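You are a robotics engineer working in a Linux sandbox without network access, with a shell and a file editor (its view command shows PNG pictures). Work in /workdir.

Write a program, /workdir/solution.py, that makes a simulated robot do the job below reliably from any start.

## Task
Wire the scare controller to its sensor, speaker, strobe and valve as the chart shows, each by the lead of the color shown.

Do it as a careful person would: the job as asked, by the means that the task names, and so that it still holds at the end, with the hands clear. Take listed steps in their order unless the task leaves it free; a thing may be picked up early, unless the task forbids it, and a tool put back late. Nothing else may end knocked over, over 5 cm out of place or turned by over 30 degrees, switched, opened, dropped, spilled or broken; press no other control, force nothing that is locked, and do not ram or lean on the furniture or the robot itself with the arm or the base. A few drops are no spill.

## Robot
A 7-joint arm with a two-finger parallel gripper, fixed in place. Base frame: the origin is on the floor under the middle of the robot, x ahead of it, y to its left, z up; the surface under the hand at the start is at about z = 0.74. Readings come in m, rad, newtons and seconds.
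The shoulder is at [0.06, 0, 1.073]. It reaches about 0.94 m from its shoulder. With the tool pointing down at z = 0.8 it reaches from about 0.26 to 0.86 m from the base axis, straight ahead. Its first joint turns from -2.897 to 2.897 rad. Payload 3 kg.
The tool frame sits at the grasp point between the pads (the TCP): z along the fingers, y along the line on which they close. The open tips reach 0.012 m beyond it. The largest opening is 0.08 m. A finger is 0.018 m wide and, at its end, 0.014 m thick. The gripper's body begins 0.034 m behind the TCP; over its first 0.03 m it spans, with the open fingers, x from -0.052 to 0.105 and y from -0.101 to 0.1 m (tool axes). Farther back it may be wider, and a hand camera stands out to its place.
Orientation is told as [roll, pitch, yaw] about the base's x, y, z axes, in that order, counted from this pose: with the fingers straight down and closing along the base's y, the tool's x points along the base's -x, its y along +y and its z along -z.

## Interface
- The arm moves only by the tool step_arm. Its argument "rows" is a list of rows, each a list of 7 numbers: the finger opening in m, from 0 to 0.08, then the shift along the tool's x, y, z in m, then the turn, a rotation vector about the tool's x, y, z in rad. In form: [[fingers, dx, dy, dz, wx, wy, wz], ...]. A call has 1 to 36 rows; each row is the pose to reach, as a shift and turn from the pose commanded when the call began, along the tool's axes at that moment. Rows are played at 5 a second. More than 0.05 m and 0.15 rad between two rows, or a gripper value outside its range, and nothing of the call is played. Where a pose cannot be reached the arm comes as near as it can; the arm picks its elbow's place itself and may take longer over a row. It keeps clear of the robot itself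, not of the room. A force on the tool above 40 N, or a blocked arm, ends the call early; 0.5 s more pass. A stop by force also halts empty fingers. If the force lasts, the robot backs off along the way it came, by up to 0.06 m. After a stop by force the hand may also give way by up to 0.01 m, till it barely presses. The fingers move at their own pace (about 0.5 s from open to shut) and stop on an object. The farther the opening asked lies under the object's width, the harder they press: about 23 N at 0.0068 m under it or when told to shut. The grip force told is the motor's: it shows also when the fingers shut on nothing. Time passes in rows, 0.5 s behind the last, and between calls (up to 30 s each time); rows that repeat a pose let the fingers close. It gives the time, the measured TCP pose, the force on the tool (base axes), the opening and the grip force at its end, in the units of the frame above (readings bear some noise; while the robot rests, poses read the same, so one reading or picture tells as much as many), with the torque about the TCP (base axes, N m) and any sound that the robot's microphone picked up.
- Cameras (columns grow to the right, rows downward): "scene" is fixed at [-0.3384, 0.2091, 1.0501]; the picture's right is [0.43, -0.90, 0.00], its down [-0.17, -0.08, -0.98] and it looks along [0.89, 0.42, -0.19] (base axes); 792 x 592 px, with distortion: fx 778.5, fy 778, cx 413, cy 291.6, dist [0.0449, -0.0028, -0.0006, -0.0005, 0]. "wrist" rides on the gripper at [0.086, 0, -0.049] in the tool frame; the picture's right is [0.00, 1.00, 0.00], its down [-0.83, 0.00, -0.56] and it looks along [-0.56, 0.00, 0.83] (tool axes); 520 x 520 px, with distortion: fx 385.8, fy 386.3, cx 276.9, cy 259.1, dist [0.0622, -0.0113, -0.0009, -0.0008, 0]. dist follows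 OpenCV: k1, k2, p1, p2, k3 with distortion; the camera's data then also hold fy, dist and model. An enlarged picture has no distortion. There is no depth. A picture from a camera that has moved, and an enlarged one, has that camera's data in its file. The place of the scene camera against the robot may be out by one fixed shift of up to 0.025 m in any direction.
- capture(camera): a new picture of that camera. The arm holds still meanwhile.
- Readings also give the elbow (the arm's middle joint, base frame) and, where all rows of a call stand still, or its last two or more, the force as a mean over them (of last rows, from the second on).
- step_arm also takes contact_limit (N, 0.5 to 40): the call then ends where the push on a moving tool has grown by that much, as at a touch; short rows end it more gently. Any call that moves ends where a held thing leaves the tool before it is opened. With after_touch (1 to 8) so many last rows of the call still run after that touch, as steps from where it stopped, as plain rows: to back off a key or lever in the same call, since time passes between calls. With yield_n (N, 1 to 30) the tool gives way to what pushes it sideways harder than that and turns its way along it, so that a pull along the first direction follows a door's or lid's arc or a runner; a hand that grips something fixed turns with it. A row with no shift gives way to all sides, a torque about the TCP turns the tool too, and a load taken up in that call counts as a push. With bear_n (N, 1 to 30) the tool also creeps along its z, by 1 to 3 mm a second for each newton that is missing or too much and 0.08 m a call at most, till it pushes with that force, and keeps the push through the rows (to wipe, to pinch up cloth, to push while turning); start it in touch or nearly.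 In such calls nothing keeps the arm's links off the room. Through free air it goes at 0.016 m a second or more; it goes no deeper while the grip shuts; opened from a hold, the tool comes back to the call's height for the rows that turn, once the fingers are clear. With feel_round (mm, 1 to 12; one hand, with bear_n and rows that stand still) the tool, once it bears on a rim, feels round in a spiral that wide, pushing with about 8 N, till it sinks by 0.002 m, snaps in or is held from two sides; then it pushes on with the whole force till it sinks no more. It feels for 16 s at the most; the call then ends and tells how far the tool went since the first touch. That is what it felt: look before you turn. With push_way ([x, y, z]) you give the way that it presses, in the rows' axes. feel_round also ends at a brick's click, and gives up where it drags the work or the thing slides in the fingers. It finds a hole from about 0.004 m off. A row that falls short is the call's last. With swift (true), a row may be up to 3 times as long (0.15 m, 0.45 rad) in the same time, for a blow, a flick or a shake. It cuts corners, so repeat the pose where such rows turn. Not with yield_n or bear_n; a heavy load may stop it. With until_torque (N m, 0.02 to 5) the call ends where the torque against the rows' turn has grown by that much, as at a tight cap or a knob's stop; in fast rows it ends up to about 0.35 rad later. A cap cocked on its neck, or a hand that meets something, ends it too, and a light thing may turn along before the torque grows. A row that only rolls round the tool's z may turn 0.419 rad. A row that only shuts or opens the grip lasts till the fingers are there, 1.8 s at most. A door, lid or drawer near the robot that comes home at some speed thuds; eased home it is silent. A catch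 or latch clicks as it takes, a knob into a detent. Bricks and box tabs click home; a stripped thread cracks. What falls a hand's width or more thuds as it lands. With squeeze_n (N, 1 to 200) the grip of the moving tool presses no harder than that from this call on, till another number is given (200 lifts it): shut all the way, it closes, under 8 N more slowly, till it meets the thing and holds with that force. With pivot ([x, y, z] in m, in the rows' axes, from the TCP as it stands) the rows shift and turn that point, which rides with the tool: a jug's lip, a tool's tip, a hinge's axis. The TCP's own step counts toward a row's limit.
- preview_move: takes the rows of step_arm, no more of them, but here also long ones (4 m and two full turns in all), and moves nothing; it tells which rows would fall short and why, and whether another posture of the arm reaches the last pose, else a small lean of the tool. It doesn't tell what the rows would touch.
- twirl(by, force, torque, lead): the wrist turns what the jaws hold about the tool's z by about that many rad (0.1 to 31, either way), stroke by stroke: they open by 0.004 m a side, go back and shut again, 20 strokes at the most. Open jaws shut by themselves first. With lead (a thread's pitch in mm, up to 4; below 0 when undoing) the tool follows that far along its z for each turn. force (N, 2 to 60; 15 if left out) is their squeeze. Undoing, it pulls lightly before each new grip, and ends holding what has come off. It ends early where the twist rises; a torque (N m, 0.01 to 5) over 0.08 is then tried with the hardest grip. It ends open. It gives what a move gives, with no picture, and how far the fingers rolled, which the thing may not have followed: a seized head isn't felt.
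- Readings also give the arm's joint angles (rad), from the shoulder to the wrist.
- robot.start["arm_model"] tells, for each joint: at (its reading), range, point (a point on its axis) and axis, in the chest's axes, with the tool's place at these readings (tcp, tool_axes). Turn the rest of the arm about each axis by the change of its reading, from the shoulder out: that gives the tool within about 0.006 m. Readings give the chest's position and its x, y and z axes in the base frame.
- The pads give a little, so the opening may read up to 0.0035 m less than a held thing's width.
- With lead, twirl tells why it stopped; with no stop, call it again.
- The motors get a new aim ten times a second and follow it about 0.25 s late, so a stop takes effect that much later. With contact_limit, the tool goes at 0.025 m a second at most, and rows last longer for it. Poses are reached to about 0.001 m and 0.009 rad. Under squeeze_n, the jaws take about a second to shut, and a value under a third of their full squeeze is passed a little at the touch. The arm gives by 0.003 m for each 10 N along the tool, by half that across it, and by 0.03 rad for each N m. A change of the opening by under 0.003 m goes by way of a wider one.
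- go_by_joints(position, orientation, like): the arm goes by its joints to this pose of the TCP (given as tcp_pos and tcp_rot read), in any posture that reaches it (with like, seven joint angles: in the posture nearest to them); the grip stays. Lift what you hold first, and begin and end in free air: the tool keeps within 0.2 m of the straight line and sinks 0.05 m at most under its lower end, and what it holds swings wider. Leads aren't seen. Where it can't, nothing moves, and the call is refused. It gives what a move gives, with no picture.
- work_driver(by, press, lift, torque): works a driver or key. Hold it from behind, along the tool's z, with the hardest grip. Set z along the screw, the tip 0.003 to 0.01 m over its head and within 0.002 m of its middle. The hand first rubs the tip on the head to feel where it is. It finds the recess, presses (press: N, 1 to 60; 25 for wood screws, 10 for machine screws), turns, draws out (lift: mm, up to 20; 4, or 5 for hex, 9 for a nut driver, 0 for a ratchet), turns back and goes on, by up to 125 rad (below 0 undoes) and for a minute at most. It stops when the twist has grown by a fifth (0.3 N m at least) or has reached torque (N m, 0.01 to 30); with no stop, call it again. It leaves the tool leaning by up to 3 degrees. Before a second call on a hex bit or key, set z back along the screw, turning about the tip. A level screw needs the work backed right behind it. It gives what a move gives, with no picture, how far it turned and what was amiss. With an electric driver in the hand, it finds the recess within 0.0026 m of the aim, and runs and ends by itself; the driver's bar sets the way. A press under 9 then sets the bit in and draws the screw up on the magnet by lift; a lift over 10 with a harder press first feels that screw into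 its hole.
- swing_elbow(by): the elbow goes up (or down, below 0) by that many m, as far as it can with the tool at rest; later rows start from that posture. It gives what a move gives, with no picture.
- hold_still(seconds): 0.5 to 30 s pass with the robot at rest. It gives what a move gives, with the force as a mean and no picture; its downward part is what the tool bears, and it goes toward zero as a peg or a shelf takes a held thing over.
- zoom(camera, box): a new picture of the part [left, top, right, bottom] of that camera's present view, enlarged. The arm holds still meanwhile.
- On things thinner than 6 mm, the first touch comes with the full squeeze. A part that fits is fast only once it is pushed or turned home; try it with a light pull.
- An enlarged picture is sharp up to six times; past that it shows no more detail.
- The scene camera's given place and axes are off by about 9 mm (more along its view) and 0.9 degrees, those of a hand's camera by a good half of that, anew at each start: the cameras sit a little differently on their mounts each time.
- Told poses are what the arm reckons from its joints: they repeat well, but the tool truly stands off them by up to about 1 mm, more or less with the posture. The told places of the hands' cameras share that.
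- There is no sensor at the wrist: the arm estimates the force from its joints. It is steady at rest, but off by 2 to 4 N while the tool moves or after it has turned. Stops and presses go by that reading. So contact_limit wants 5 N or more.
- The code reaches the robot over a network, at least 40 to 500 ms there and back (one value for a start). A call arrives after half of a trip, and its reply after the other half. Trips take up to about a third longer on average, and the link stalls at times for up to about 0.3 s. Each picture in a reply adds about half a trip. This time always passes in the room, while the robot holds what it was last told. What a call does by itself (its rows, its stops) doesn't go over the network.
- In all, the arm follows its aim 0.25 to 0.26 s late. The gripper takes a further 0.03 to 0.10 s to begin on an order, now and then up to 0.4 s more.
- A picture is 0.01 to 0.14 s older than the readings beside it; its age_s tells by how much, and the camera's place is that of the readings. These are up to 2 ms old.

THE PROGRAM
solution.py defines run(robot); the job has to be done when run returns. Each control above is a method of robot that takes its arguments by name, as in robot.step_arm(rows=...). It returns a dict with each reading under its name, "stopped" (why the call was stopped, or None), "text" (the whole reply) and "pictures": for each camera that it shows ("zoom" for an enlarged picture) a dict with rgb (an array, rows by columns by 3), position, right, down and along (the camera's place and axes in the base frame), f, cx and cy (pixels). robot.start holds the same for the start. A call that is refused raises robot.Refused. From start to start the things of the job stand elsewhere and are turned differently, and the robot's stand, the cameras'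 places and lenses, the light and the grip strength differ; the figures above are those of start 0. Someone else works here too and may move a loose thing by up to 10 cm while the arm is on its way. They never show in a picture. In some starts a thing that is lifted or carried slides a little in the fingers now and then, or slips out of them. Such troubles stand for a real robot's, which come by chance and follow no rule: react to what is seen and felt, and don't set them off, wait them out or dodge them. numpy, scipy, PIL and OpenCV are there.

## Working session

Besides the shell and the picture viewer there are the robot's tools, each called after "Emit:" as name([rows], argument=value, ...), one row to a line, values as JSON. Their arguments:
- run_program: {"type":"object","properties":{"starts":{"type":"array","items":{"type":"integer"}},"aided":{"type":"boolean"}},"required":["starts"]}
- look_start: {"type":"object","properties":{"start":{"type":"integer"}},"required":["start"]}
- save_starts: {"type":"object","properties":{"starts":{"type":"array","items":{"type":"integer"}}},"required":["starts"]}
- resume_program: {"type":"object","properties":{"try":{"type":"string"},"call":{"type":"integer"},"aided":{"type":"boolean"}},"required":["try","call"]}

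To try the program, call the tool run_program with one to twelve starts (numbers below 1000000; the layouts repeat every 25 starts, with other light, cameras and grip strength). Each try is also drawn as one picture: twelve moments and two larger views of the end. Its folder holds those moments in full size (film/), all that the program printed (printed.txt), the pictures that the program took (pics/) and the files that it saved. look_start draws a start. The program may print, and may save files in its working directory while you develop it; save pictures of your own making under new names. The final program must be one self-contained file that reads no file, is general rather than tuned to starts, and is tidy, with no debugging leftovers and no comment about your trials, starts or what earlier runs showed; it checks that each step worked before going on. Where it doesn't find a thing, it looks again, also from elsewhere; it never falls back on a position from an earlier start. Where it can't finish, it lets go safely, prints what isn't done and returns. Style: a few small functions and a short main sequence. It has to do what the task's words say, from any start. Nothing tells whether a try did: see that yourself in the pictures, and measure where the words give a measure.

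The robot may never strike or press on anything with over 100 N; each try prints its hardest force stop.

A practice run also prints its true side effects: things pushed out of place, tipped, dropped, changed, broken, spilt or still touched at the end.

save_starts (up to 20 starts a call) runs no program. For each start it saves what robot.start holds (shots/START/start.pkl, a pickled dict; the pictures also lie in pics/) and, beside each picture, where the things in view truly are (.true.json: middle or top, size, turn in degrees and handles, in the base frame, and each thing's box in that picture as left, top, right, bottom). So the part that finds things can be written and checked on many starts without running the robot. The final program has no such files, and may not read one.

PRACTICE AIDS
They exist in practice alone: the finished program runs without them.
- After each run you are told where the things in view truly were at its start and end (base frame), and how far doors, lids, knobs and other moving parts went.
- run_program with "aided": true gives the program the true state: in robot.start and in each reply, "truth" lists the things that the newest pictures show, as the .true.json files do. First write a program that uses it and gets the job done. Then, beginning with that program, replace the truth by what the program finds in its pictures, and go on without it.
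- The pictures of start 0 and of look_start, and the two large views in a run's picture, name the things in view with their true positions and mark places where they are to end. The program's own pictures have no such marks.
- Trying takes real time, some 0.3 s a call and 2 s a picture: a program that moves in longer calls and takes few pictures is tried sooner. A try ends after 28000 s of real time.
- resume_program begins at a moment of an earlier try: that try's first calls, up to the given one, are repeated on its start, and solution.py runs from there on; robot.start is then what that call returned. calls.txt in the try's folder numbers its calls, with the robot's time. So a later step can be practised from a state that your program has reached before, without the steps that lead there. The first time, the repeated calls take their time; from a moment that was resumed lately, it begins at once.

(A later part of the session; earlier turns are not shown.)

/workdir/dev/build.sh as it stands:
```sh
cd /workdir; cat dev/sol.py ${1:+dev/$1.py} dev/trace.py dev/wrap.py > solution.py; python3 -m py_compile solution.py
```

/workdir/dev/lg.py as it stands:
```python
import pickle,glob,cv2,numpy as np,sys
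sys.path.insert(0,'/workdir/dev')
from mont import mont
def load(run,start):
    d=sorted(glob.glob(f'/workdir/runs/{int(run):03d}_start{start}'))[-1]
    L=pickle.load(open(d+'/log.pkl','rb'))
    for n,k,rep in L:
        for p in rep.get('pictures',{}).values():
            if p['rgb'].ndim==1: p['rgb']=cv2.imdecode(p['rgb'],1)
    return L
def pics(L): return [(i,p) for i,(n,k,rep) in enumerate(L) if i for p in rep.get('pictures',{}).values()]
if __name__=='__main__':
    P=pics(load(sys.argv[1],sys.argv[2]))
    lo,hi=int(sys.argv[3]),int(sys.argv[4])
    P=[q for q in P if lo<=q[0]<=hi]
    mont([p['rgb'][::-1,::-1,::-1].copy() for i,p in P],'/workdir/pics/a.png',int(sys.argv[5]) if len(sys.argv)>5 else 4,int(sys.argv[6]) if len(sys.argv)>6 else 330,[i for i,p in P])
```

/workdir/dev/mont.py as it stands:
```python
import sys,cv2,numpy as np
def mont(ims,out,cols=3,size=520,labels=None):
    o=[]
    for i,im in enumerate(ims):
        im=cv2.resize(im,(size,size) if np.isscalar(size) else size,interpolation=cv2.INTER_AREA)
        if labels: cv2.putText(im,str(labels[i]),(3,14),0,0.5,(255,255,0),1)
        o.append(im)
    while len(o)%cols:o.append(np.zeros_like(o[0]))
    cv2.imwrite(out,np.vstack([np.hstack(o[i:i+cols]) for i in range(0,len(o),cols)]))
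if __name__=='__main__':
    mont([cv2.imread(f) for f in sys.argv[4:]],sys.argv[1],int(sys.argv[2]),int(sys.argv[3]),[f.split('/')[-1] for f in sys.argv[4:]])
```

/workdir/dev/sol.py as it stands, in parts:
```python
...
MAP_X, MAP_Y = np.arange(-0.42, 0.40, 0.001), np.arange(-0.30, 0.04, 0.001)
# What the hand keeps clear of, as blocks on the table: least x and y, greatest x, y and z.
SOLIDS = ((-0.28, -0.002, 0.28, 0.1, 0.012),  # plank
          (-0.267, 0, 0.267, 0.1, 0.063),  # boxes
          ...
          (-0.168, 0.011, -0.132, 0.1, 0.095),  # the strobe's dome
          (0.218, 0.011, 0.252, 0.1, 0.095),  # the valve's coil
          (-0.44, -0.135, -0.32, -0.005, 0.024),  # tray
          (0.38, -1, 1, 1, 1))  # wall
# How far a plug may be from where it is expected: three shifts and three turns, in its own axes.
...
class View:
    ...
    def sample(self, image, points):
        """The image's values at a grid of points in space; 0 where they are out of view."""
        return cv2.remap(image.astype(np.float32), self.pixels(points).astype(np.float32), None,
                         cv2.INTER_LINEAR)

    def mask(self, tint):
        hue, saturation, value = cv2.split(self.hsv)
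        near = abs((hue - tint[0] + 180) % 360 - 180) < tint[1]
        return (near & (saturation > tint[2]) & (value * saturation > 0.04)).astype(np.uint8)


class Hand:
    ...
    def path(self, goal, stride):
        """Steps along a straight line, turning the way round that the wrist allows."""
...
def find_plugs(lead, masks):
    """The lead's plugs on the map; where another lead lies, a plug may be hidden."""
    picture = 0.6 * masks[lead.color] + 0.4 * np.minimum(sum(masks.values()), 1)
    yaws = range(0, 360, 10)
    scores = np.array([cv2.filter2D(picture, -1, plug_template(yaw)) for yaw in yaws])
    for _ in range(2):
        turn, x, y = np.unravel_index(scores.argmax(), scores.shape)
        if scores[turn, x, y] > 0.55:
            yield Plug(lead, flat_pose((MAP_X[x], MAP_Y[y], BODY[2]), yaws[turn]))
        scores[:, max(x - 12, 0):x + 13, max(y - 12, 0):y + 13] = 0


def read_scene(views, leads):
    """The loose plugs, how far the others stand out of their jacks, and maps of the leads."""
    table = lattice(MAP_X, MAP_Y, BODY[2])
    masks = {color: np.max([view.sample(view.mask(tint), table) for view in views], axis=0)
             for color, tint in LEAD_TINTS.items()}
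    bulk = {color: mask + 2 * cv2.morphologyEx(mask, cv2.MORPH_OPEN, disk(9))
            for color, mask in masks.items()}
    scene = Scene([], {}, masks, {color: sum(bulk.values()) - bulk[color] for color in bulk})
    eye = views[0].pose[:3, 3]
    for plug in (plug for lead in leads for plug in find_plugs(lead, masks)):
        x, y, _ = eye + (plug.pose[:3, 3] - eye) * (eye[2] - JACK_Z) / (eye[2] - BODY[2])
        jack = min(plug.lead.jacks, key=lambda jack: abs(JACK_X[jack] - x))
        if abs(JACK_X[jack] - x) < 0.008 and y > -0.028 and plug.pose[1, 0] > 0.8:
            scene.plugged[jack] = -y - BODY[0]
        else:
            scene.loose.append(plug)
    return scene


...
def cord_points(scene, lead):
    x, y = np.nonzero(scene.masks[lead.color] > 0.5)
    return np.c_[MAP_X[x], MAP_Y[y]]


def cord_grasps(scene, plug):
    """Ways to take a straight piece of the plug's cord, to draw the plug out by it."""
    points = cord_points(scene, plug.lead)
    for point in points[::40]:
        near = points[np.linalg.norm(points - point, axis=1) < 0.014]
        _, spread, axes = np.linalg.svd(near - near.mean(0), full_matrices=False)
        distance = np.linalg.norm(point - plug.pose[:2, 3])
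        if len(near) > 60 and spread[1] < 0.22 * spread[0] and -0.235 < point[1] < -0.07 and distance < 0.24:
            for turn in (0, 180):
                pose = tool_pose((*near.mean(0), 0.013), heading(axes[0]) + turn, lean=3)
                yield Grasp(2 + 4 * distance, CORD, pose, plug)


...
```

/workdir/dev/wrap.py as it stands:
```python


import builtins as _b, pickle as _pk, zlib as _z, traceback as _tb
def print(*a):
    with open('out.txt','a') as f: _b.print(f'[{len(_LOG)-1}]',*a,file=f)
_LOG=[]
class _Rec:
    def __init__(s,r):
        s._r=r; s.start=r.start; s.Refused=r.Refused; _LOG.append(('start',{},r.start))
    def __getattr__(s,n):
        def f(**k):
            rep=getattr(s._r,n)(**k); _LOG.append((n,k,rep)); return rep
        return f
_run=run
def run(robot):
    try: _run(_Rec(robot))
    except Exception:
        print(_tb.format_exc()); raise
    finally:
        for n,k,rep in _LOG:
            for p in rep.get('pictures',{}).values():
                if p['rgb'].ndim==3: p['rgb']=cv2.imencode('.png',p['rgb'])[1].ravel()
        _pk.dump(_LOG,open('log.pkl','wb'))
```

View /workdir/pics/a.png

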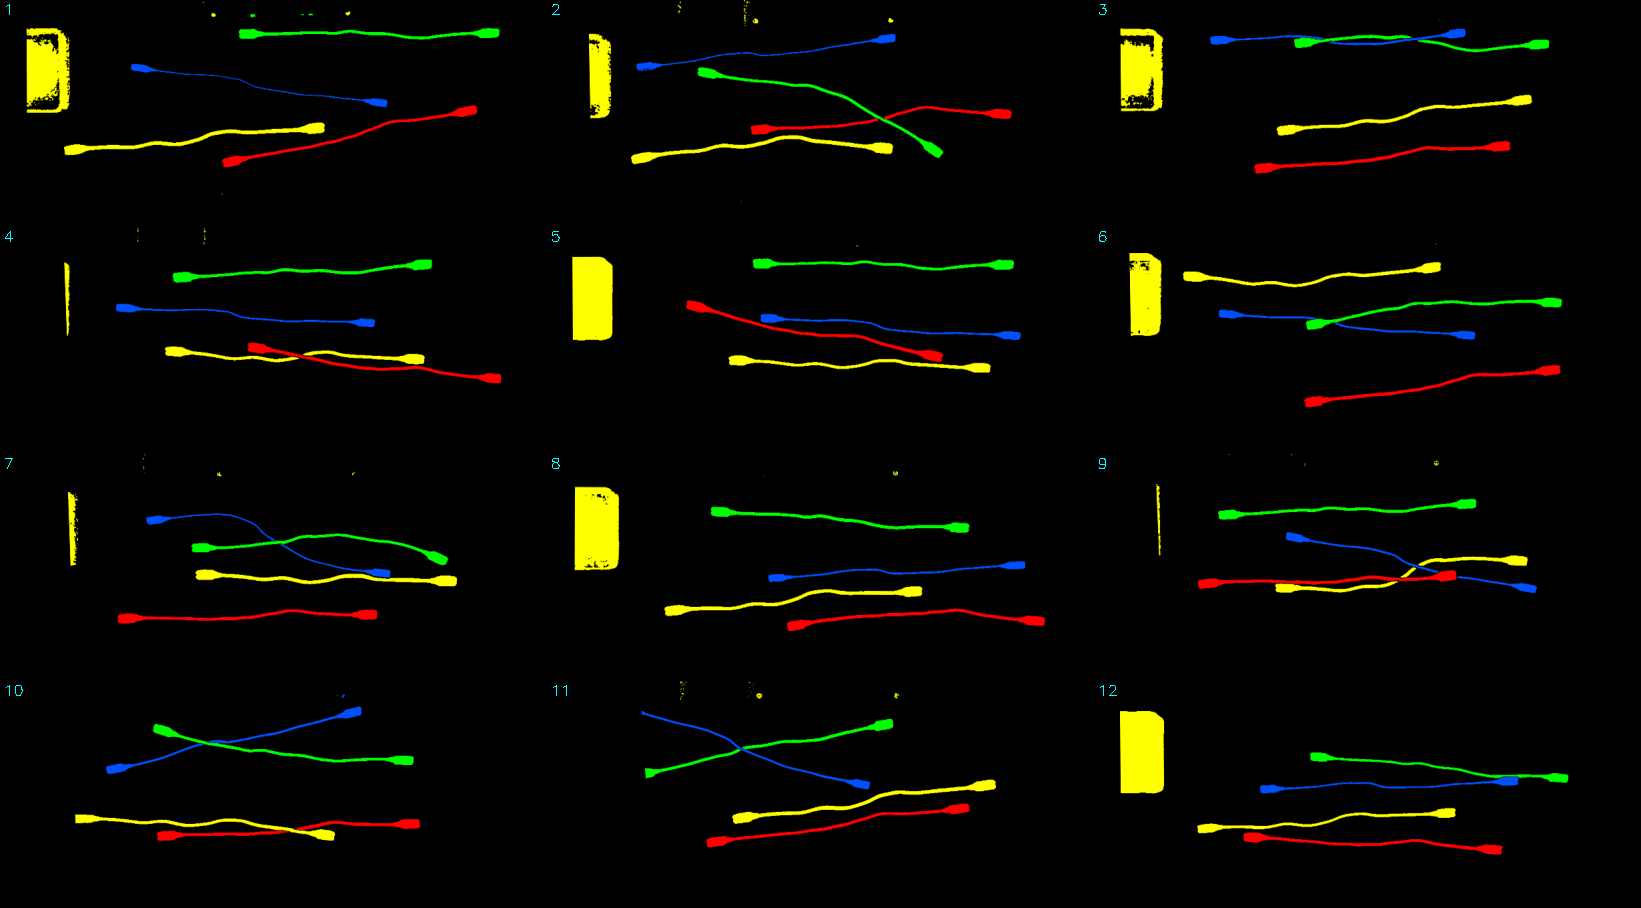

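```bash
cd /workdir && python3 - <<'E'
s=open('dev/sol.py').read()
s=s.replace("scores[:, max(x - 12, 0):x + 13, max(y - 12, 0):y + 13] = 0","scores[:, max(x - 20, 0):x + 21, max(y - 20, 0):y + 21] = 0")
s=s.replace('''    masks = {color: np.max([view.sample(view.mask(tint), table) for view in views], axis=0)
''','''    off_tray = (table[..., 0] > TRAY[2] + 0.004) | (table[..., 1] < TRAY[1])
    masks = {color: off_tray * np.max([view.sample(view.mask(tint), table) for view in views], axis=0)
''')
s=s.replace('''SOLIDS = ((-0.28''','''TRAY, WALL = (-0.44, -0.135, -0.32, -0.005, 0.024), (0.38, -1, 1, 1, 1)
SOLIDS = (TRAY, WALL, (-0.28''')
s=s.replace(''',  # the valve's coil
          (-0.44, -0.135, -0.32, -0.005, 0.024),  # tray
          (0.38, -1, 1, 1, 1))  # wall''',''')  # the valve's coil''')
s=s.replace("x, y = np.nonzero(scene.masks[lead.color] > 0.5)","x, y = np.nonzero((scene.masks[lead.color] > 0.5) & (MAP_Y < 0))")
s=s.replace("len(near) > 60","len(near) > 40")
open('dev/sol.py','w').write(s)
E
sh dev/build.sh
```

```text
(no output)
```

Emit:
run_program(starts=[5,8,12])

```text
start 5: the program ran to its end; ended at 2117 s after 1236 calls; force stops 0; side effects: none; picture: runs/011_start5/film.png
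truly, at the start (base frame, m): yellow lead middle [0.264, 0.474, 0.743]; yellow plug middle [0.081, 0.48, 0.746], turned -25.0 degrees; yellow plug middle [0.447, 0.468, 0.746], turned 5.0 degrees; green lead middle [0.3, 0.623, 0.743]; green plug middle [0.117, 0.624, 0.746], turned 8.0 degrees; green plug middle [0.483, 0.622, 0.746], turned 18.0 degrees; red lead middle [0.197, 0.521, 0.743]; red plug middle [0.02, 0.56, 0.746], turned 55.0 degrees; red plug middle [0.374, 0.487, 0.746], turned -106.0 degrees; blue lead middle [0.31, 0.53, 0.743]; blue plug middle [0.13, 0.543, 0.746], turned 12.0 degrees; blue plug middle [0.49, 0.517, 0.746], turned 1.0 degrees; scrap tray middle [-0.155, 0.57, 0.752], turned 0.0 degrees
truly, at the end (base frame, m): yellow lead middle [0.111, 0.5, 0.744]; yellow plug middle [-0.056, 0.539, 0.747], turned -44.0 degrees; yellow plug middle [0.28, 0.446, 0.746], turned -167.0 degrees; green lead middle [0.267, 0.538, 0.755]; green plug middle [0.195, 0.629, 0.776], turned 180.0 degrees; green plug middle [0.414, 0.511, 0.748], turned -135.0 degrees; red lead middle [0.153, 0.54, 0.755]; red plug middle [0.065, 0.627, 0.776], turned 113.0 degrees; red plug middle [0.235, 0.626, 0.775], turned -46.0 degrees; blue lead middle [0.321, 0.479, 0.744]; blue plug middle [0.141, 0.467, 0.747], turned 4.0 degrees; blue plug middle [0.494, 0.516, 0.746], turned -12.0 degrees

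start 8: the program ran to its end; ended at 1767 s after 1222 calls; force stops 0; side effects: sb red lead a on the floor; sb red lead b on the floor; picture: runs/011_start8/film.png
truly, at the start (base frame, m): yellow lead middle [0.211, 0.413, 0.743]; yellow plug middle [0.029, 0.398, 0.746], turned -9.0 degrees; yellow plug middle [0.393, 0.425, 0.746], turned 6.0 degrees; green lead middle [0.282, 0.534, 0.743]; green plug middle [0.099, 0.547, 0.746], turned 5.0 degrees; green plug middle [0.464, 0.521, 0.746], turned 14.0 degrees; red lead middle [0.395, 0.388, 0.743]; red plug middle [0.215, 0.375, 0.746], turned -37.0 degrees; red plug middle [0.576, 0.38, 0.746], turned -73.0 degrees; blue lead middle [0.367, 0.455, 0.743]; blue plug middle [0.186, 0.446, 0.746], turned 20.0 degrees; blue plug middle [0.547, 0.464, 0.746], turned 6.0 degrees; scrap tray middle [-0.105, 0.52, 0.752], turned 0.0 degrees
truly, at the end (base frame, m): yellow lead middle [0.064, 0.413, 0.744]; yellow plug middle [0.063, 0.429, 0.748], turned -177.0 degrees; yellow plug middle [0.202, 0.356, 0.746], turned -89.0 degrees; green lead middle [0.333, 0.489, 0.757]; green plug middle [0.245, 0.579, 0.776], turned -146.0 degrees; green plug middle [0.415, 0.579, 0.776], turned -74.0 degrees; blue lead middle [0.381, 0.391, 0.743]; blue plug middle [0.216, 0.437, 0.746], turned 43.0 degrees; blue plug middle [0.503, 0.455, 0.747], turned 76.0 degrees; scrap tray middle [-0.105, 0.52, 0.752], turned 0.0 degrees

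start 12: the program ran to its end; ended at 1389 s after 930 calls; force stops 0; side effects: none; picture: runs/011_start12/film.png
truly, at the start (base frame, m): yellow lead middle [0.141, 0.42, 0.743]; yellow plug middle [-0.042, 0.408, 0.746], turned -19.0 degrees; yellow plug middle [0.323, 0.432, 0.746], turned 11.0 degrees; green lead middle [0.31, 0.5, 0.743]; green plug middle [0.127, 0.516, 0.746], turned 5.0 degrees; green plug middle [0.492, 0.485, 0.746], turned 19.0 degrees; red lead middle [0.211, 0.386, 0.743]; red plug middle [0.03, 0.394, 0.746], turned -6.0 degrees; red plug middle [0.391, 0.377, 0.746], turned -22.0 degrees; blue lead middle [0.235, 0.473, 0.743]; blue plug middle [0.054, 0.467, 0.746], turned 22.0 degrees; blue plug middle [0.415, 0.479, 0.746], turned -2.0 degrees
truly, at the end (base frame, m): yellow lead middle [0.094, 0.416, 0.743]; yellow plug middle [-0.041, 0.507, 0.746], turned -44.0 degrees; yellow plug middle [0.271, 0.408, 0.746], turned 11.0 degrees; green lead middle [0.317, 0.461, 0.744]; green plug middle [0.136, 0.436, 0.747], turned 7.0 degrees; red lead middle [0.149, 0.487, 0.764]; red plug middle [0.065, 0.577, 0.776], turned -51.0 degrees; red plug middle [0.235, 0.576, 0.775], turned -71.0 degrees; blue lead middle [0.332, 0.463, 0.744]; blue plug middle [0.158, 0.451, 0.746], turned 170.0 degrees; blue plug middle [0.463, 0.56, 0.746], turned 36.0 degrees; scrap tray middle [-0.155, 0.52, 0.752], turned 0.0 degrees
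```

```bash
cd /workdir; grep -E "CAL|CHOOSE|Setback|SCENE|snap|pop" runs/011_start12/out.txt | cut -c1-220 | head -50
```

```text
[18] CAL [0.2142 0.5897 0.7396] 0.03 [1.01 1.   1.  ]
[23] SCENE t=24 y(-256,-181,180) y(107,-159,0) g(-86,-75,180) g(276,-104,0) r(177,-212,0) r(-186,-195,180) b(-162,-122,180) b(201,-110,0) {}
[23] CHOOSE green ends [-86. -80.  23.] yaw 90 cost -7.27 
[45] SCENE t=61 y(-256,-181,180) y(107,-159,0) g(-91,-126,180) g(271,-103,0) r(177,-212,0) r(-186,-196,180) b(-162,-122,180) b(201,-110,0) {}
[45] CHOOSE blue sides [ 196. -110.   15.] yaw -0 cost -1.20 VALVE
[75] Setback: the blue plug isn't held by its sides
[81] SCENE t=125 y(-257,-181,180) y(107,-158,0) g(282,-97,10) g(-77,-153,-170) r(177,-212,0) r(-186,-195,180) b(244,-23,80) b(-56,-138,170) {}
[81] CHOOSE green cord [ 215. -108.   13.] yaw 13 cost -5.91 
[87] Setback: the green plug isn't held by its cord
[93] SCENE t=148 y(-256,-181,180) y(107,-158,0) g(282,-98,10) g(-77,-153,-170) r(177,-212,0) r(-186,-195,180) b(249,-27,70) b(-57,-138,170) {}
[93] CHOOSE yellow sides [-251. -181.   15.] yaw 180 cost -1.13 SENSOR
[149] Setback: the yellow plug doesn't go into SENSOR
[158] SCENE t=259 y(55,-182,0) y(-257,-83,120) g(281,-99,10) g(-77,-153,-170) r(177,-212,0) r(-186,-195,180) b(249,-28,70) b(-57,-139,170) {}
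[158] CHOOSE red sides [ 172. -212.   15.] yaw -0 cost -0.86 OUT 1
[172]    mv [ 20.  -18.9  42.9] yaw 89  F [-3.3, -13.4, -0.8] w 0.0122 snap
[178] SCENE t=299 y(54,-181,10) y(-255,-83,110) g(282,-99,10) g(-77,-154,-170) r(-222,-191,170) b(249,-28,70) b(-57,-139,170) {'OUT 1': -1.2}
[178] CHOOSE red sides [-217. -192.   15.] yaw 170 cost -5.40 STROBE
[192]    mv [-148.9  -17.7   44.6] yaw 92 row 16: the force on the tool changed by as much  F [0.3, -0.4, -0.5] w 0.0125 snap
[198] SCENE t=335  {'STROBE': 7.5}
[201] SCENE t=339  {'STROBE': 7.7}
[204] SCENE t=342  {'STROBE': 7.2, 'OUT 1': -5.3}
[217] SCENE t=362  {'STROBE': 7.7}
[220] SCENE t=366  {'STROBE': 7.8}
[223] SCENE t=369 r(43,3,-120) {'STROBE': 7.7}
[236] SCENE t=390 r(-154,28,-80) {'STROBE': 7.8}
[239] SCENE t=393  {'STROBE': 7.9}
[242] SCENE t=397 r(43,4,-120) {'STROBE': 8.0}
[253] SCENE t=415  {'STROBE': 7.8}
[256] SCENE t=419  {'STROBE': 7.1}
[259] SCENE t=422 r(43,4,-120) {'STROBE': 7.2}
[271] SCENE t=441  {'STROBE': 7.7}
[274] SCENE t=444  {'STROBE': 7.9}
[277] SCENE t=448 r(43,4,-120) {'STROBE': 8.0}
[290] SCENE t=468  {'STROBE': -9.1}
[293] SCENE t=471 r(-153,29,-100) {'STROBE': 7.3}
[296] SCENE t=475 r(43,3,-120) {'STROBE': 8.3}
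[306] SCENE t=492  {'STROBE': 7.7}
[309] SCENE t=496  {'STROBE': 7.9}
[312] SCENE t=500 r(39,13,-120) {'STROBE': 7.6}
[322] SCENE t=517  {'STROBE': 7.7}
[325] SCENE t=521  {'STROBE': 7.1}
[328] SCENE t=525 r(43,4,-120) {'STROBE': 8.0}
[339] SCENE t=543  {'STROBE': -9.2}
[342] SCENE t=547  {'STROBE': 7.3}
[345] SCENE t=550 r(43,3,-120) {'STROBE': 7.2}
[355] SCENE t=567  {'STROBE': 7.5}
[358] SCENE t=570  {'STROBE': 7.9}
[361] SCENE t=574 r(44,3,-120) {'STROBE': 7.8}
[373] SCENE t=593  {'STROBE': 8.0}
[376] SCENE t=596  {'STROBE': 7.3}
```

```bash
cd /workdir; awk -F'[][]' '($2>=45 && $2<=78) || ($2>=93 && $2<=125) || ($2>=158 && $2<=198)' runs/011_start12/out.txt | cut -c1-150 | sed 's/the force on the tool//'
```

```text
[45] SCENE t=61 y(-256,-181,180) y(107,-159,0) g(-91,-126,180) g(271,-103,0) r(177,-212,0) r(-186,-196,180) b(-162,-122,180) b(201,-110,0) {}
[45] CHOOSE blue sides [ 196. -110.   15.] yaw -0 cost -1.20 VALVE
[46]    mv [ 194.3 -110.2  108.6] yaw 0  F [1.1, -1.1, 4.9] w 0.0254 
[47]   fit blue [ 201.3 -110.     5. ] hd 2 d [ 0.3 -0.  -1.5] [1.1 1.3 2.2]
[48]    mv [ 196.4 -109.8   46.2] yaw 2  F [0.7, -1.1, 5.4] w 0.0254 
[49]    mv [ 196.3 -110.6   32.4] yaw 2  F [-0.6, -0.2, -0.6] w 0.0254 
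[50]    mv [ 196.3 -110.5   33.4] yaw 3  F [0.6, -0.9, -0.4] w 0.0254 
[51]    mv [ 196.6 -110.3   14.6] yaw 3 row 16:  changed by as much  F [-0.9, 0.2, 1.2] w 0.0254 
[52]    mv [ 196.7 -110.    15.4] yaw 3  F [-0.4, 0.9, -0.1] w 0.0254 
[53]    mv [ 196.7 -109.9   15.3] yaw 3  F [-0.8, 0.9, 0.3] w 0.0125 
[54]    mv [ 181.4 -110.9   80.5] yaw 3  F [-1.2, -0.3, -1.2] w 0.0125 
[55]    mv [ 234.7 -193.    79.3] yaw 90  F [0.8, 1.8, -5.1] w 0.0125 
[56]    mv [234.  -42.5  69.6] yaw 90  F [1.0, 1.2, -4.2] w 0.0125 
[57]    mv [235.1 -42.   44.8] yaw 90  F [0.4, 2.6, -2.9] w 0.0125 
[58]   fit blue [234.8 -35.2  39.2] hd 90 d [2.2 0.3 3.1] [-0.4 11.7 -0. ]
[59]    mv [235.4 -36.1  41.2] yaw 90  F [-0.7, -1.1, -0.2] w 0.0125 
[60]    mv [235.8 -35.8  39.7] yaw 90  F [0.0, 1.7, 0.4] w 0.0125 
[61]    mv [235.8 -35.9  39.7] yaw 90  F [1.0, -0.3, -0.3] w 0.0125 
[62]    mv [234.7 -35.6  40.7] yaw 90  F [0.5, 0.1, -0.6] w 0.0125 
[63]    mv [235.5 -26.2  40.6] yaw 90 row 12:  changed by as much  F [-0.7, -1.7, 0.0] w 0.0125 
[64]    mv [234.2 -36.1  40.2] yaw 90  F [-0.8, -0.3, -2.0] w 0.0125 
[65]   fit blue [233.8 -28.3  35.2] hd 90 d [-0.   0.2 -0.8] [ 0.3  3.6 -0. ]
[66]    mv [235.8 -35.9  42.9] yaw 89  F [-0.5, -0.1, 1.1] w 0.0125 
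[67]    mv [236.2 -36.4  42.2] yaw 90  F [0.1, -0.4, -0.6] w 0.0125 
[68]    mv [234.8 -36.2  41.7] yaw 90  F [0.9, 1.0, -0.1] w 0.0125 
[69]    mv [235.3 -35.6  43.4] yaw 90  F [-0.5, 0.0, 0.2] w 0.0125 
[70]    mv [235.2 -25.8  42.8] yaw 90 row 13:  changed by as much  F [-0.7, -1.0, -0.8] w 0.0125 
[71]    mv [234.9 -25.3  43.5] yaw 90  F [-1.0, 0.8, -1.4] w 0.0205 
[72]    mv [235.3 -29.3  43.4] yaw 90  F [0.0, 0.8, -1.7] w 0.0205 
[73]    mv [235.2 -29.2  43.4] yaw 90  F [0.0, 1.0, -1.6] w 0.0 
[74]    mv [235.3 -18.8  43.4] yaw 90  F [-0.3, 0.0, 2.0] w 0.0 
[75]    mv [235.  -37.7  43.6] yaw 90  F [1.1, -1.9, 0.5] w 0.0 
[75] Setback: the blue plug isn't held by its sides
[76]    mv [235.  -37.6  43.6] yaw 90  F [1.2, -2.0, 0.6] w 0.0099 
[77]    mv [235.5 -37.4  55.6] yaw 90  F [0.2, -3.1, 1.1] w 0.0099 
[78]    mv [235.2 -37.4 109.4] yaw 90  F [0.2, -1.1, 0.7] w 0.0099 
[93] SCENE t=148 y(-256,-181,180) y(107,-158,0) g(282,-98,10) g(-77,-153,-170) r(177,-212,0) r(-186,-195,180) b(249,-27,70) b(-57,-138,170) {}
[93] CHOOSE yellow sides [-251. -181.   15.] yaw 180 cost -1.13 SENSOR
[94]    mv [-250.4 -181.4  109.5] yaw 180  F [1.6, 4.8, -4.2] w 0.0261 
[95]   fit yellow [-255.7 -182.1    5.3] hd -176 d [-0.3  1.1 -1.2] [-0.  -0.2  4. ]
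[96]    mv [-251.3 -181.9   45.3] yaw -176  F [-0.3, 2.9, -3.7] w 0.0261 
[97]    mv [-250.7 -182.2   32.8] yaw -176  F [0.5, 2.0, 0.9] w 0.0261 
[98]    mv [-250.3 -182.3   14.9] yaw -176 row 16:  changed by as much  F [-0.3, -1.5, -1.8] w 0.0261 
[99]    mv [-250.4 -182.1   16. ] yaw -176  F [-0.4, -1.2, -2.0] w 0.0261 
[100]    mv [-250.4 -182.    16. ] yaw -176  F [-0.6, -1.5, -2.1] w 0.0125 
[101]    mv [-234.5 -181.2   79.8] yaw -176  F [0.8, 0.1, -2.8] w 0.0125 
[102]    mv [-235.6 -197.1   80.8] yaw 90  F [-0.1, -2.3, 2.1] w 0.0125 
[103]    mv [-234.8  -47.2   69. ] yaw 90  F [0.1, -2.7, 0.5] w 0.0125 
[104]    mv [-234.7  -47.    46.3] yaw 90  F [0.3, -1.9, -0.5] w 0.0122 
[105]   fit yellow [-235.1  -42.7   34.2] hd 90 d [-1.   0.3 -2.6] [-0.1 14.9 -0.1]
[106]    mv [-234.3  -39.5   46.3] yaw 90  F [-0.6, -0.8, -1.7] w 0.0122 
[107]    mv [-234.8  -32.    45.4] yaw 90 row 11:  changed by as much  F [1.3, -1.2, 0.2] w 0.0122 
[108]    mv [-234.6  -39.1   46.6] yaw 90  F [1.0, 0.6, -0.2] w 0.0122 
[109]   fit yellow [-235.   -32.    35.7] hd 90 d [-0.2 -0.  -0.3] [ 0.1 -0.   0. ]
[110]    mv [-234.6  -39.    48.7] yaw 90  F [0.1, -0.3, -0.1] w 0.0122 
[111]    mv [-234.5  -32.    48.1] yaw 90 row 11:  changed by as much  F [1.3, -1.5, 1.5] w 0.0122 
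[112]    mv [-234.5  -38.7   48.4] yaw 90  F [0.9, 0.1, 1.6] w 0.0122 
[113]   fit yellow [-235.1  -33.7   37.9] hd 90 d [-2.1  0.3  0.5] [-0.2  0.  -0.1]
[114]    mv [-234.3  -37.6   44.9] yaw 90  F [-0.7, 0.5, -0.1] w 0.0122 
[115]    mv [-234.2  -37.5   43.7] yaw 90  F [0.1, -0.2, 0.2] w 0.0122 
[116]    mv [-234.7  -36.6   45.1] yaw 90  F [0.7, -0.4, -0.1] w 0.0122 
[117]    mv [-234.1  -37.8   44.1] yaw 90  F [-0.1, -0.3, -0.5] w 0.0122 
[118]    mv [-234.3  -31.6   43.6] yaw 90 row 10:  changed by as much  F [0.0, 0.4, -0.6] w 0.0122 
[119]    mv [-234.3  -37.6   44.2] yaw 90  F [-0.2, 0.4, -0.6] w 0.0122 
[120]   fit yellow [-234.7  -31.8   33.6] hd 90 d [ 0.8 -0.3 -0.1] [0.2 0.1 0.1]
[121]    mv [-232.2  -37.7   46.5] yaw 90  F [-0.3, 0.1, 0.2] w 0.0122 
[122]    mv [-232.2  -32.    46.5] yaw 90 row 10:  changed by as much  F [1.7, -1.0, -0.3] w 0.0122 
[123]    mv [-232.9  -37.6   46.8] yaw 90  F [1.0, 0.8, -0.3] w 0.0122 
[124]   fit yellow [-233.2  -30.    36.4] hd 90 d [1.8 0.  0.2] [-0.  -0.1 -0. ]
[125]    mv [-236.1  -39.6   46.7] yaw 90  F [0.3, 1.1, 1.5] w 0.0122 
[158] SCENE t=259 y(55,-182,0) y(-257,-83,120) g(281,-99,10) g(-77,-153,-170) r(177,-212,0) r(-186,-195,180) b(249,-28,70) b(-57,-139,170) {}
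[158] CHOOSE red sides [ 172. -212.   15.] yaw -0 cost -0.86 OUT 1
[159]    mv [ 170.9 -212.7  109.1] yaw 0  F [-1.2, -4.4, 6.5] w 0.0264 
[160]   fit red [ 177.  -212.8    5.7] hd -3 d [ 0.  -0.8 -0.8] [ 0.1 -0.1 -2.8]
[161]    mv [ 171.6 -211.8   45.1] yaw -3  F [-0.3, -3.9, 4.9] w 0.0264 
[162]    mv [ 171.6 -213.    33.3] yaw -3  F [0.1, 1.1, 1.3] w 0.0264 
[163]    mv [ 171.7 -212.7   14.7] yaw -3 row 15:  changed by as much  F [-0.5, -0.7, 0.8] w 0.0264 
[164]    mv [ 171.9 -212.7   15.6] yaw -3  F [-0.8, -0.3, 0.1] w 0.0264 
[165]    mv [ 171.9 -212.7   15.5] yaw -3  F [-0.9, -0.3, 0.1] w 0.0122 
[166]    mv [ 156.5 -212.3   80. ] yaw -3  F [-1.5, -0.9, -1.1] w 0.0122 
[167]    mv [  20.4 -192.8   79.4] yaw 90  F [1.4, 1.1, -5.4] w 0.0122 
[168]    mv [ 20.1 -42.3  69.6] yaw 90  F [1.8, 3.0, -3.5] w 0.0122 
[169]    mv [ 19.8 -43.3  44.9] yaw 90  F [-0.1, 3.4, -4.0] w 0.0122 
[170]   fit red [ 19.2 -37.4  35. ] hd 91 d [ 0.9  0.6 -0.9] [-0.3  7.1  0.4]
[171]    mv [ 20.5 -35.3  44.8] yaw 89  F [2.0, -0.6, -1.6] w 0.0122 
[172]    mv [ 20.  -18.9  42.9] yaw 89  F [-3.3, -13.4, -0.8] w 0.0122 snap
[173]    mv [ 20.  -18.9  42.9] yaw 89  F [-0.3, 0.5, 0.9] w 0.0224 
[174]    mv [ 21.2 -13.8  57.2] yaw 89  F [-0.3, -1.2, -0.2] w 0.0224 
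[175]    mv [ 20.7 -14.9 109.8] yaw 89  F [-1.4, 1.3, 0.0] w 0.0224 
[176]    mv [ -10.2 -250.5  478. ] yaw 90  F [-4.2, -2.7, 2.3] w 0.0799 
[178] SCENE t=299 y(54,-181,10) y(-255,-83,110) g(282,-99,10) g(-77,-154,-170) r(-222,-191,170) b(249,-28,70) b(-57,-139,170) {'OUT 1': -1.2}
[178] CHOOSE red sides [-217. -192.   15.] yaw 170 cost -5.40 STROBE
[179]    mv [-216.5 -192.8  109.9] yaw 170  F [-0.7, 0.8, 1.1] w 0.0261 
[180]   fit red [-221.7 -191.3    5.6] hd 168 d [-0.3  0.3 -0.9] [ 0.3 -0.1 -2. ]
[181]    mv [-216.7 -191.5   44.7] yaw 168  F [-1.2, 1.2, 0.8] w 0.0261 
[182]    mv [-217.  -192.5   33.4] yaw 168  F [2.0, -0.5, 0.5] w 0.0261 
[183]    mv [-217.2 -192.4   14.7] yaw 168 row 15:  changed by as much  F [-0.7, -1.2, -1.9] w 0.0261 
[184]    mv [-217.1 -192.4   15.9] yaw 168  F [-0.5, -0.7, -2.0] w 0.0261 
[185]    mv [-217.2 -192.4   15.8] yaw 168  F [-0.6, -0.8, -2.0] w 0.0122 
[186]    mv [-202.1 -196.1   79.8] yaw 168  F [-1.1, 1.7, -2.7] w 0.0122 
[187]    mv [-149.8 -192.7   79.9] yaw 90  F [-0.8, 0.1, 0.0] w 0.0125 
[188]    mv [-150.6  -42.4   69.6] yaw 90  F [-2.2, -0.3, -0.6] w 0.0125 
[189]    mv [-149.9  -42.4   45.5] yaw 90  F [-4.1, -1.0, -0.4] w 0.0125 
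[190]   fit red [-150.   -37.    36.6] hd 88 d [0.8 0.1 0.4] [-0.1  1.6 -1.9]
[191]    mv [-149.9  -33.8   45.2] yaw 92  F [1.4, 0.8, 0.3] w 0.0125 
[192]    mv [-148.9  -17.7   44.6] yaw 92 row 16:  changed by as much  F [0.3, -0.4, -0.5] w 0.0125 snap
[193]    mv [-148.9  -17.7   44.6] yaw 92  F [0.7, 0.0, -0.3] w 0.0224 
[194]    mv [-148.9  -17.2   55.7] yaw 92  F [1.3, -1.0, -1.2] w 0.0224 
[195]    mv [-148.9  -17.6  110.5] yaw 92  F [0.3, -0.5, 0.5] w 0.0224 
[196]    mv [-137.1  -38.9  141. ] yaw 92  F [0.7, -2.5, -1.2] w 0.0799 
[198] SCENE t=335  {'STROBE': 7.5}
```

```bash
cd /workdir && cat > dev/pk.py <<'E'
import sys; sys.path.insert(0,'/workdir/dev')
import lg
from mont import mont
L=lg.load(sys.argv[1],sys.argv[2]); A=lg.pics(L)
P=[min(A,key=lambda q:abs(q[0]-int(i))) for i in sys.argv[3].split(',')]
mont([p['rgb'][::-1,::-1,::-1].copy() for i,p in P],'/workdir/pics/a.png',int(sys.argv[4]) if len(sys.argv)>4 else 4,int(sys.argv[5]) if len(sys.argv)>5 else 330,[i for i,p in P])
E
python3 dev/pk.py 11 12 57,62,80,81,107,112,177,178,189,197,198,201
```

```text
(no output)
```

View /workdir/pics/a.png

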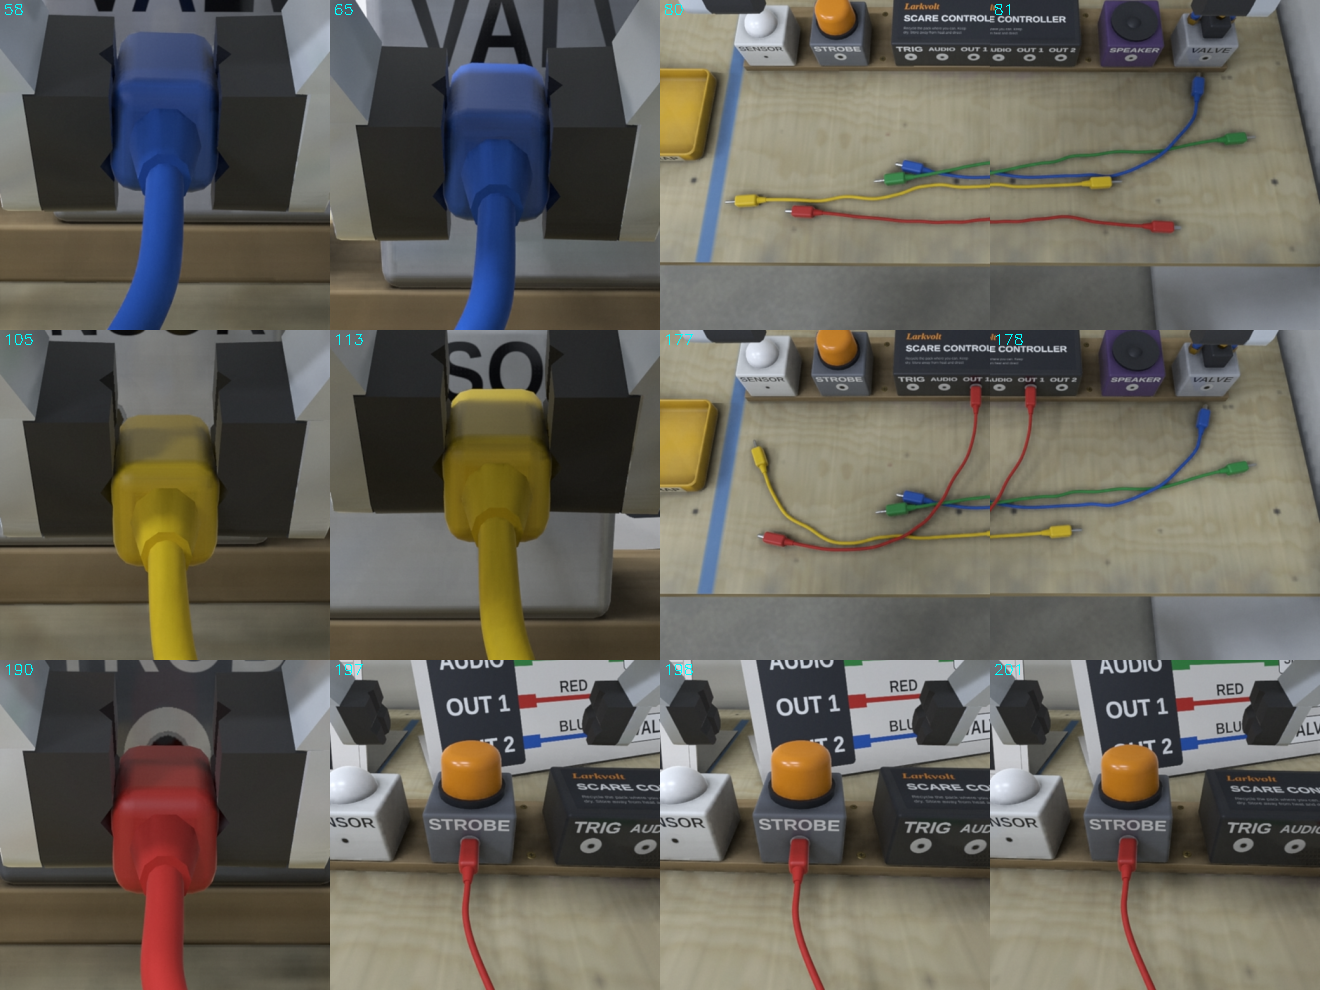

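```bash
cd /workdir && python3 - <<'E'
import sys; sys.path.insert(0,'dev')
import lg, numpy as np
L=lg.load(11,12)
for i in (21,176,179,187,195,196,199): print(i,L[i][2]['joint angles'],L[i][2]['elbow'])
print(L[196][2]['text']); print(L[196][2].keys())
print(L[0][2]['arm_model'])
E
for s in 5 8; do grep -E "CAL|CHOOSE|Setback|snap|pop" runs/011_start$s/out.txt | cut -c1-120 | head -24; done
```

```text
21 [1.241, -0.435, -0.017, 2.105, -0.091, 1.714, -0.346] [0.0421, -0.0559, 1.3939]
176 [0.281, -0.614, 0.691, 2.096, 0.211, 1.744, -0.716] [-0.0802, 0.014, 1.368]
179 [0.857, 0.075, 0.855, 2.723, 0.738, 0.36, -1.95] [0.064, 0.0989, 1.3839]
187 [0.747, 0.442, 1.038, 2.705, 1.265, -0.436, -1.197] [0.1392, 0.17, 1.341]
195 [1.133, 0.71, 0.646, 1.77, 2.328, -0.571, -2.501] [0.124, 0.253, 1.2689]
196 [1.319, 0.567, 0.305, 1.759, 2.854, -0.567, -2.96] [0.095, 0.235, 1.2972]
199 [1.312, 0.541, 0.312, 1.784, 2.852, -0.571, -2.957] [0.094, 0.2291, 1.3029]
t: 335.4
tcp_pos: [0.0771, 0.5507, 0.8806]
tcp_rot: [-0.002, -0.286, 1.599]
force: [0.7, -2.5, -1.2]
wrist_torque: [0.26, 0.03, -0.12]
grip_width: 0.0799
finger_force: 0.0
joint angles: [1.319, 0.567, 0.305, 1.759, 2.854, -0.567, -2.96]
elbow: [0.095, 0.235, 1.2972]
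out of reach, approached as far as the arm can: row 2 (row 2: joint 5, 6 at its end (1 is at the shoulder); short by 0.037 m and 0.052 rad)
joints allow a turn about the tool's z of: [4.887, -0.698]
chest position: [-0.0, 0.0001, 1.073]
chest axes: [[1.0, 0.0, 0.0], [0.0, 1.0, 0.0], [0.0, 0.0, 1.0]]
dict_keys(['stopped', 'text', 't', 'tcp_pos', 'tcp_rot', 'force', 'wrist_torque', 'grip_width', 'finger_force', 'joint angles', 'elbow', 'out of reach, approached as far as the arm can', "joints allow a turn about the tool's z of", 'chest position', 'chest axes', 'pictures'])
{'at': [0.64403, -0.22654, 0.00157, 2.47104, 0.00035, 0.89675, 0.6442], 'range': [[-2.86234, 2.86234], [-1.72788, 1.72788], [-2.86234, 2.86234], [0.10472, 3.03687], [-2.86234, 2.86234], [-0.57596, 3.12414], [-3.64774, 2.07694]], 'point': [[0.06, 0.0, 0.0], [0.06, 0.0, 0.0], [0.0032, -0.0426, 0.3079], [0.0675, 0.0058, 0.3265], [0.3483, 0.2173, 0.1513], [0.3483, 0.2173, 0.1513], [0.4186, 0.2702, 0.0444]], 'axis': [[0.0, 0.0, 1.0], [-0.6005, 0.7996, 0.0], [-0.1796, -0.1349, 0.9745], [-0.6017, 0.7987, -0.0004], [0.6243, 0.4701, -0.6239], [-0.6016, 0.7988, -0.0001], [0.0003, 0.0001, -1.0]], 'slides': [False, False, False, False, False, False, False], 'tcp': [0.4187, 0.2702, -0.0556], 'tool_axes': [[-1.0, -0.0014, -0.0003], [-0.0014, 1.0, 0.0001], [0.0003, 0.0001, -1.0]]}
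[20] CAL [0.2151 0.6415 0.741 ] -0.0 [1.   0.98 1.02]
[25] CHOOSE red ends [-197.  -83.   23.] yaw 70 cost -7.29 
[47] CHOOSE blue ends [ -85. -102.   23.] yaw 90 cost -7.38 
[71] CHOOSE green ends [-96. -21.  23.] yaw 90 cost -6.98 
[92] CHOOSE green ends [273. -21.  23.] yaw 82 cost -6.03 
[99] Setback: the green plug isn't held by its ends
[105] CHOOSE green ends [274. -22.  23.] yaw 94 cost -6.23 
[112] Setback: the green plug isn't held by its ends
[118] CHOOSE green ends [273. -20.  23.] yaw 82 cost -6.02 
[126] Setback: the green plug isn't held by its ends
[132] CHOOSE green ends [273. -20.  23.] yaw 82 cost -6.02 
[139] Setback: the green plug isn't held by its ends
[145] CHOOSE yellow sides [-127. -161.   15.] yaw 180 cost -1.14 SENSOR
[205] Setback: the yellow plug doesn't go into SENSOR
[214] CHOOSE blue sides [ 273. -123.   15.] yaw -0 cost -1.12 VALVE
[272] Setback: the blue plug doesn't go into VALVE
[281] CHOOSE red sides [-180. -203.   15.] yaw -160 cost -0.99 STROBE
[297]    mv [-149.9  -19.1   44.5] yaw 90 row 16: the force on the tool changed by as much  F [-1.2, 0.1, -0.6] w 0.0122
[303] CHOOSE red sides [ 119. -161.   15.] yaw 10 cost -5.51 OUT 1
[336] Setback: the red plug isn't held by its sides
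[342] CHOOSE red sides [ 27. -26.  15.] yaw 98 cost -5.21 OUT 1
[356]    mv [ 20.6 -18.7  42.3] yaw 90 row 16: the force on the tool changed by as much  F [-0.3, 0.5, -0.9] w 0.0122 sn
[362] CHOOSE blue sides [ 244. -131.   15.] yaw 70 cost -1.12 VALVE
[418] Setback: the blue plug doesn't go into VALVE
[18] CAL [0.2648 0.5922 0.7403] 0.03 [0.96 0.97 1.07]
[23] CHOOSE green ends [198. -72.  23.] yaw 90 cost -7.23 
[44] CHOOSE green ends [-163.  -47.   23.] yaw 70 cost -7.11 
[64] CHOOSE red sides [ -45. -214.   15.] yaw -170 cost -1.52 STROBE
[138] Setback: the red plug doesn't go into STROBE
[147] CHOOSE yellow sides [-231. -191.   15.] yaw 180 cost -1.19 SENSOR
[206] Setback: the yellow plug doesn't go into SENSOR
[215] CHOOSE blue sides [ 284. -125.   15.] yaw 10 cost -1.02 VALVE
[274] Setback: the blue plug doesn't go into VALVE
[283] CHOOSE green sides [ 171. -116.   15.] yaw 20 cost -1.05 SPEAKER
[303]    mv [150.6 -23.5  47.6] yaw 90 row 8: the force on the tool changed by as much a F [-0.6, 0.3, -1.0] w 0.0121 sn
[309] CHOOSE green sides [-130. -140.   15.] yaw 150 cost -5.50 AUDIO
[325]    mv [-20.1 -18.   45.4] yaw 90 row 19: the force on the tool changed by as much  F [-0.7, -1.4, -1.1] w 0.0125 s
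[337] CHOOSE yellow sides [-239. -136.   15.] yaw 110 cost -1.01 SENSOR
[394] Setback: the yellow plug doesn't go into SENSOR
[409] CHOOSE blue sides [ 238. -131.   15.] yaw 80 cost -0.98 VALVE
[435] Setback: the blue plug has slid too far in the fingers
[450] CHOOSE yellow sides, reversed [-238. -128.   15.] yaw -90 cost -0.02 
[479] CHOOSE yellow sides, reversed [-233. -173.   15.] yaw 130 cost -7.84 
[507] CHOOSE yellow sides, reversed [-209. -125.   15.] yaw 150 cost -7.61 
[537] CHOOSE green sides [  19. -105.   15.] yaw 110 cost -0.49 SPEAKER
[539] Setback: the green plug isn't where it was expected
[567] CHOOSE green cord [   5. -102.   13.] yaw 123 cost 2.04 
[576] Setback: the green plug isn't held by its cord
```

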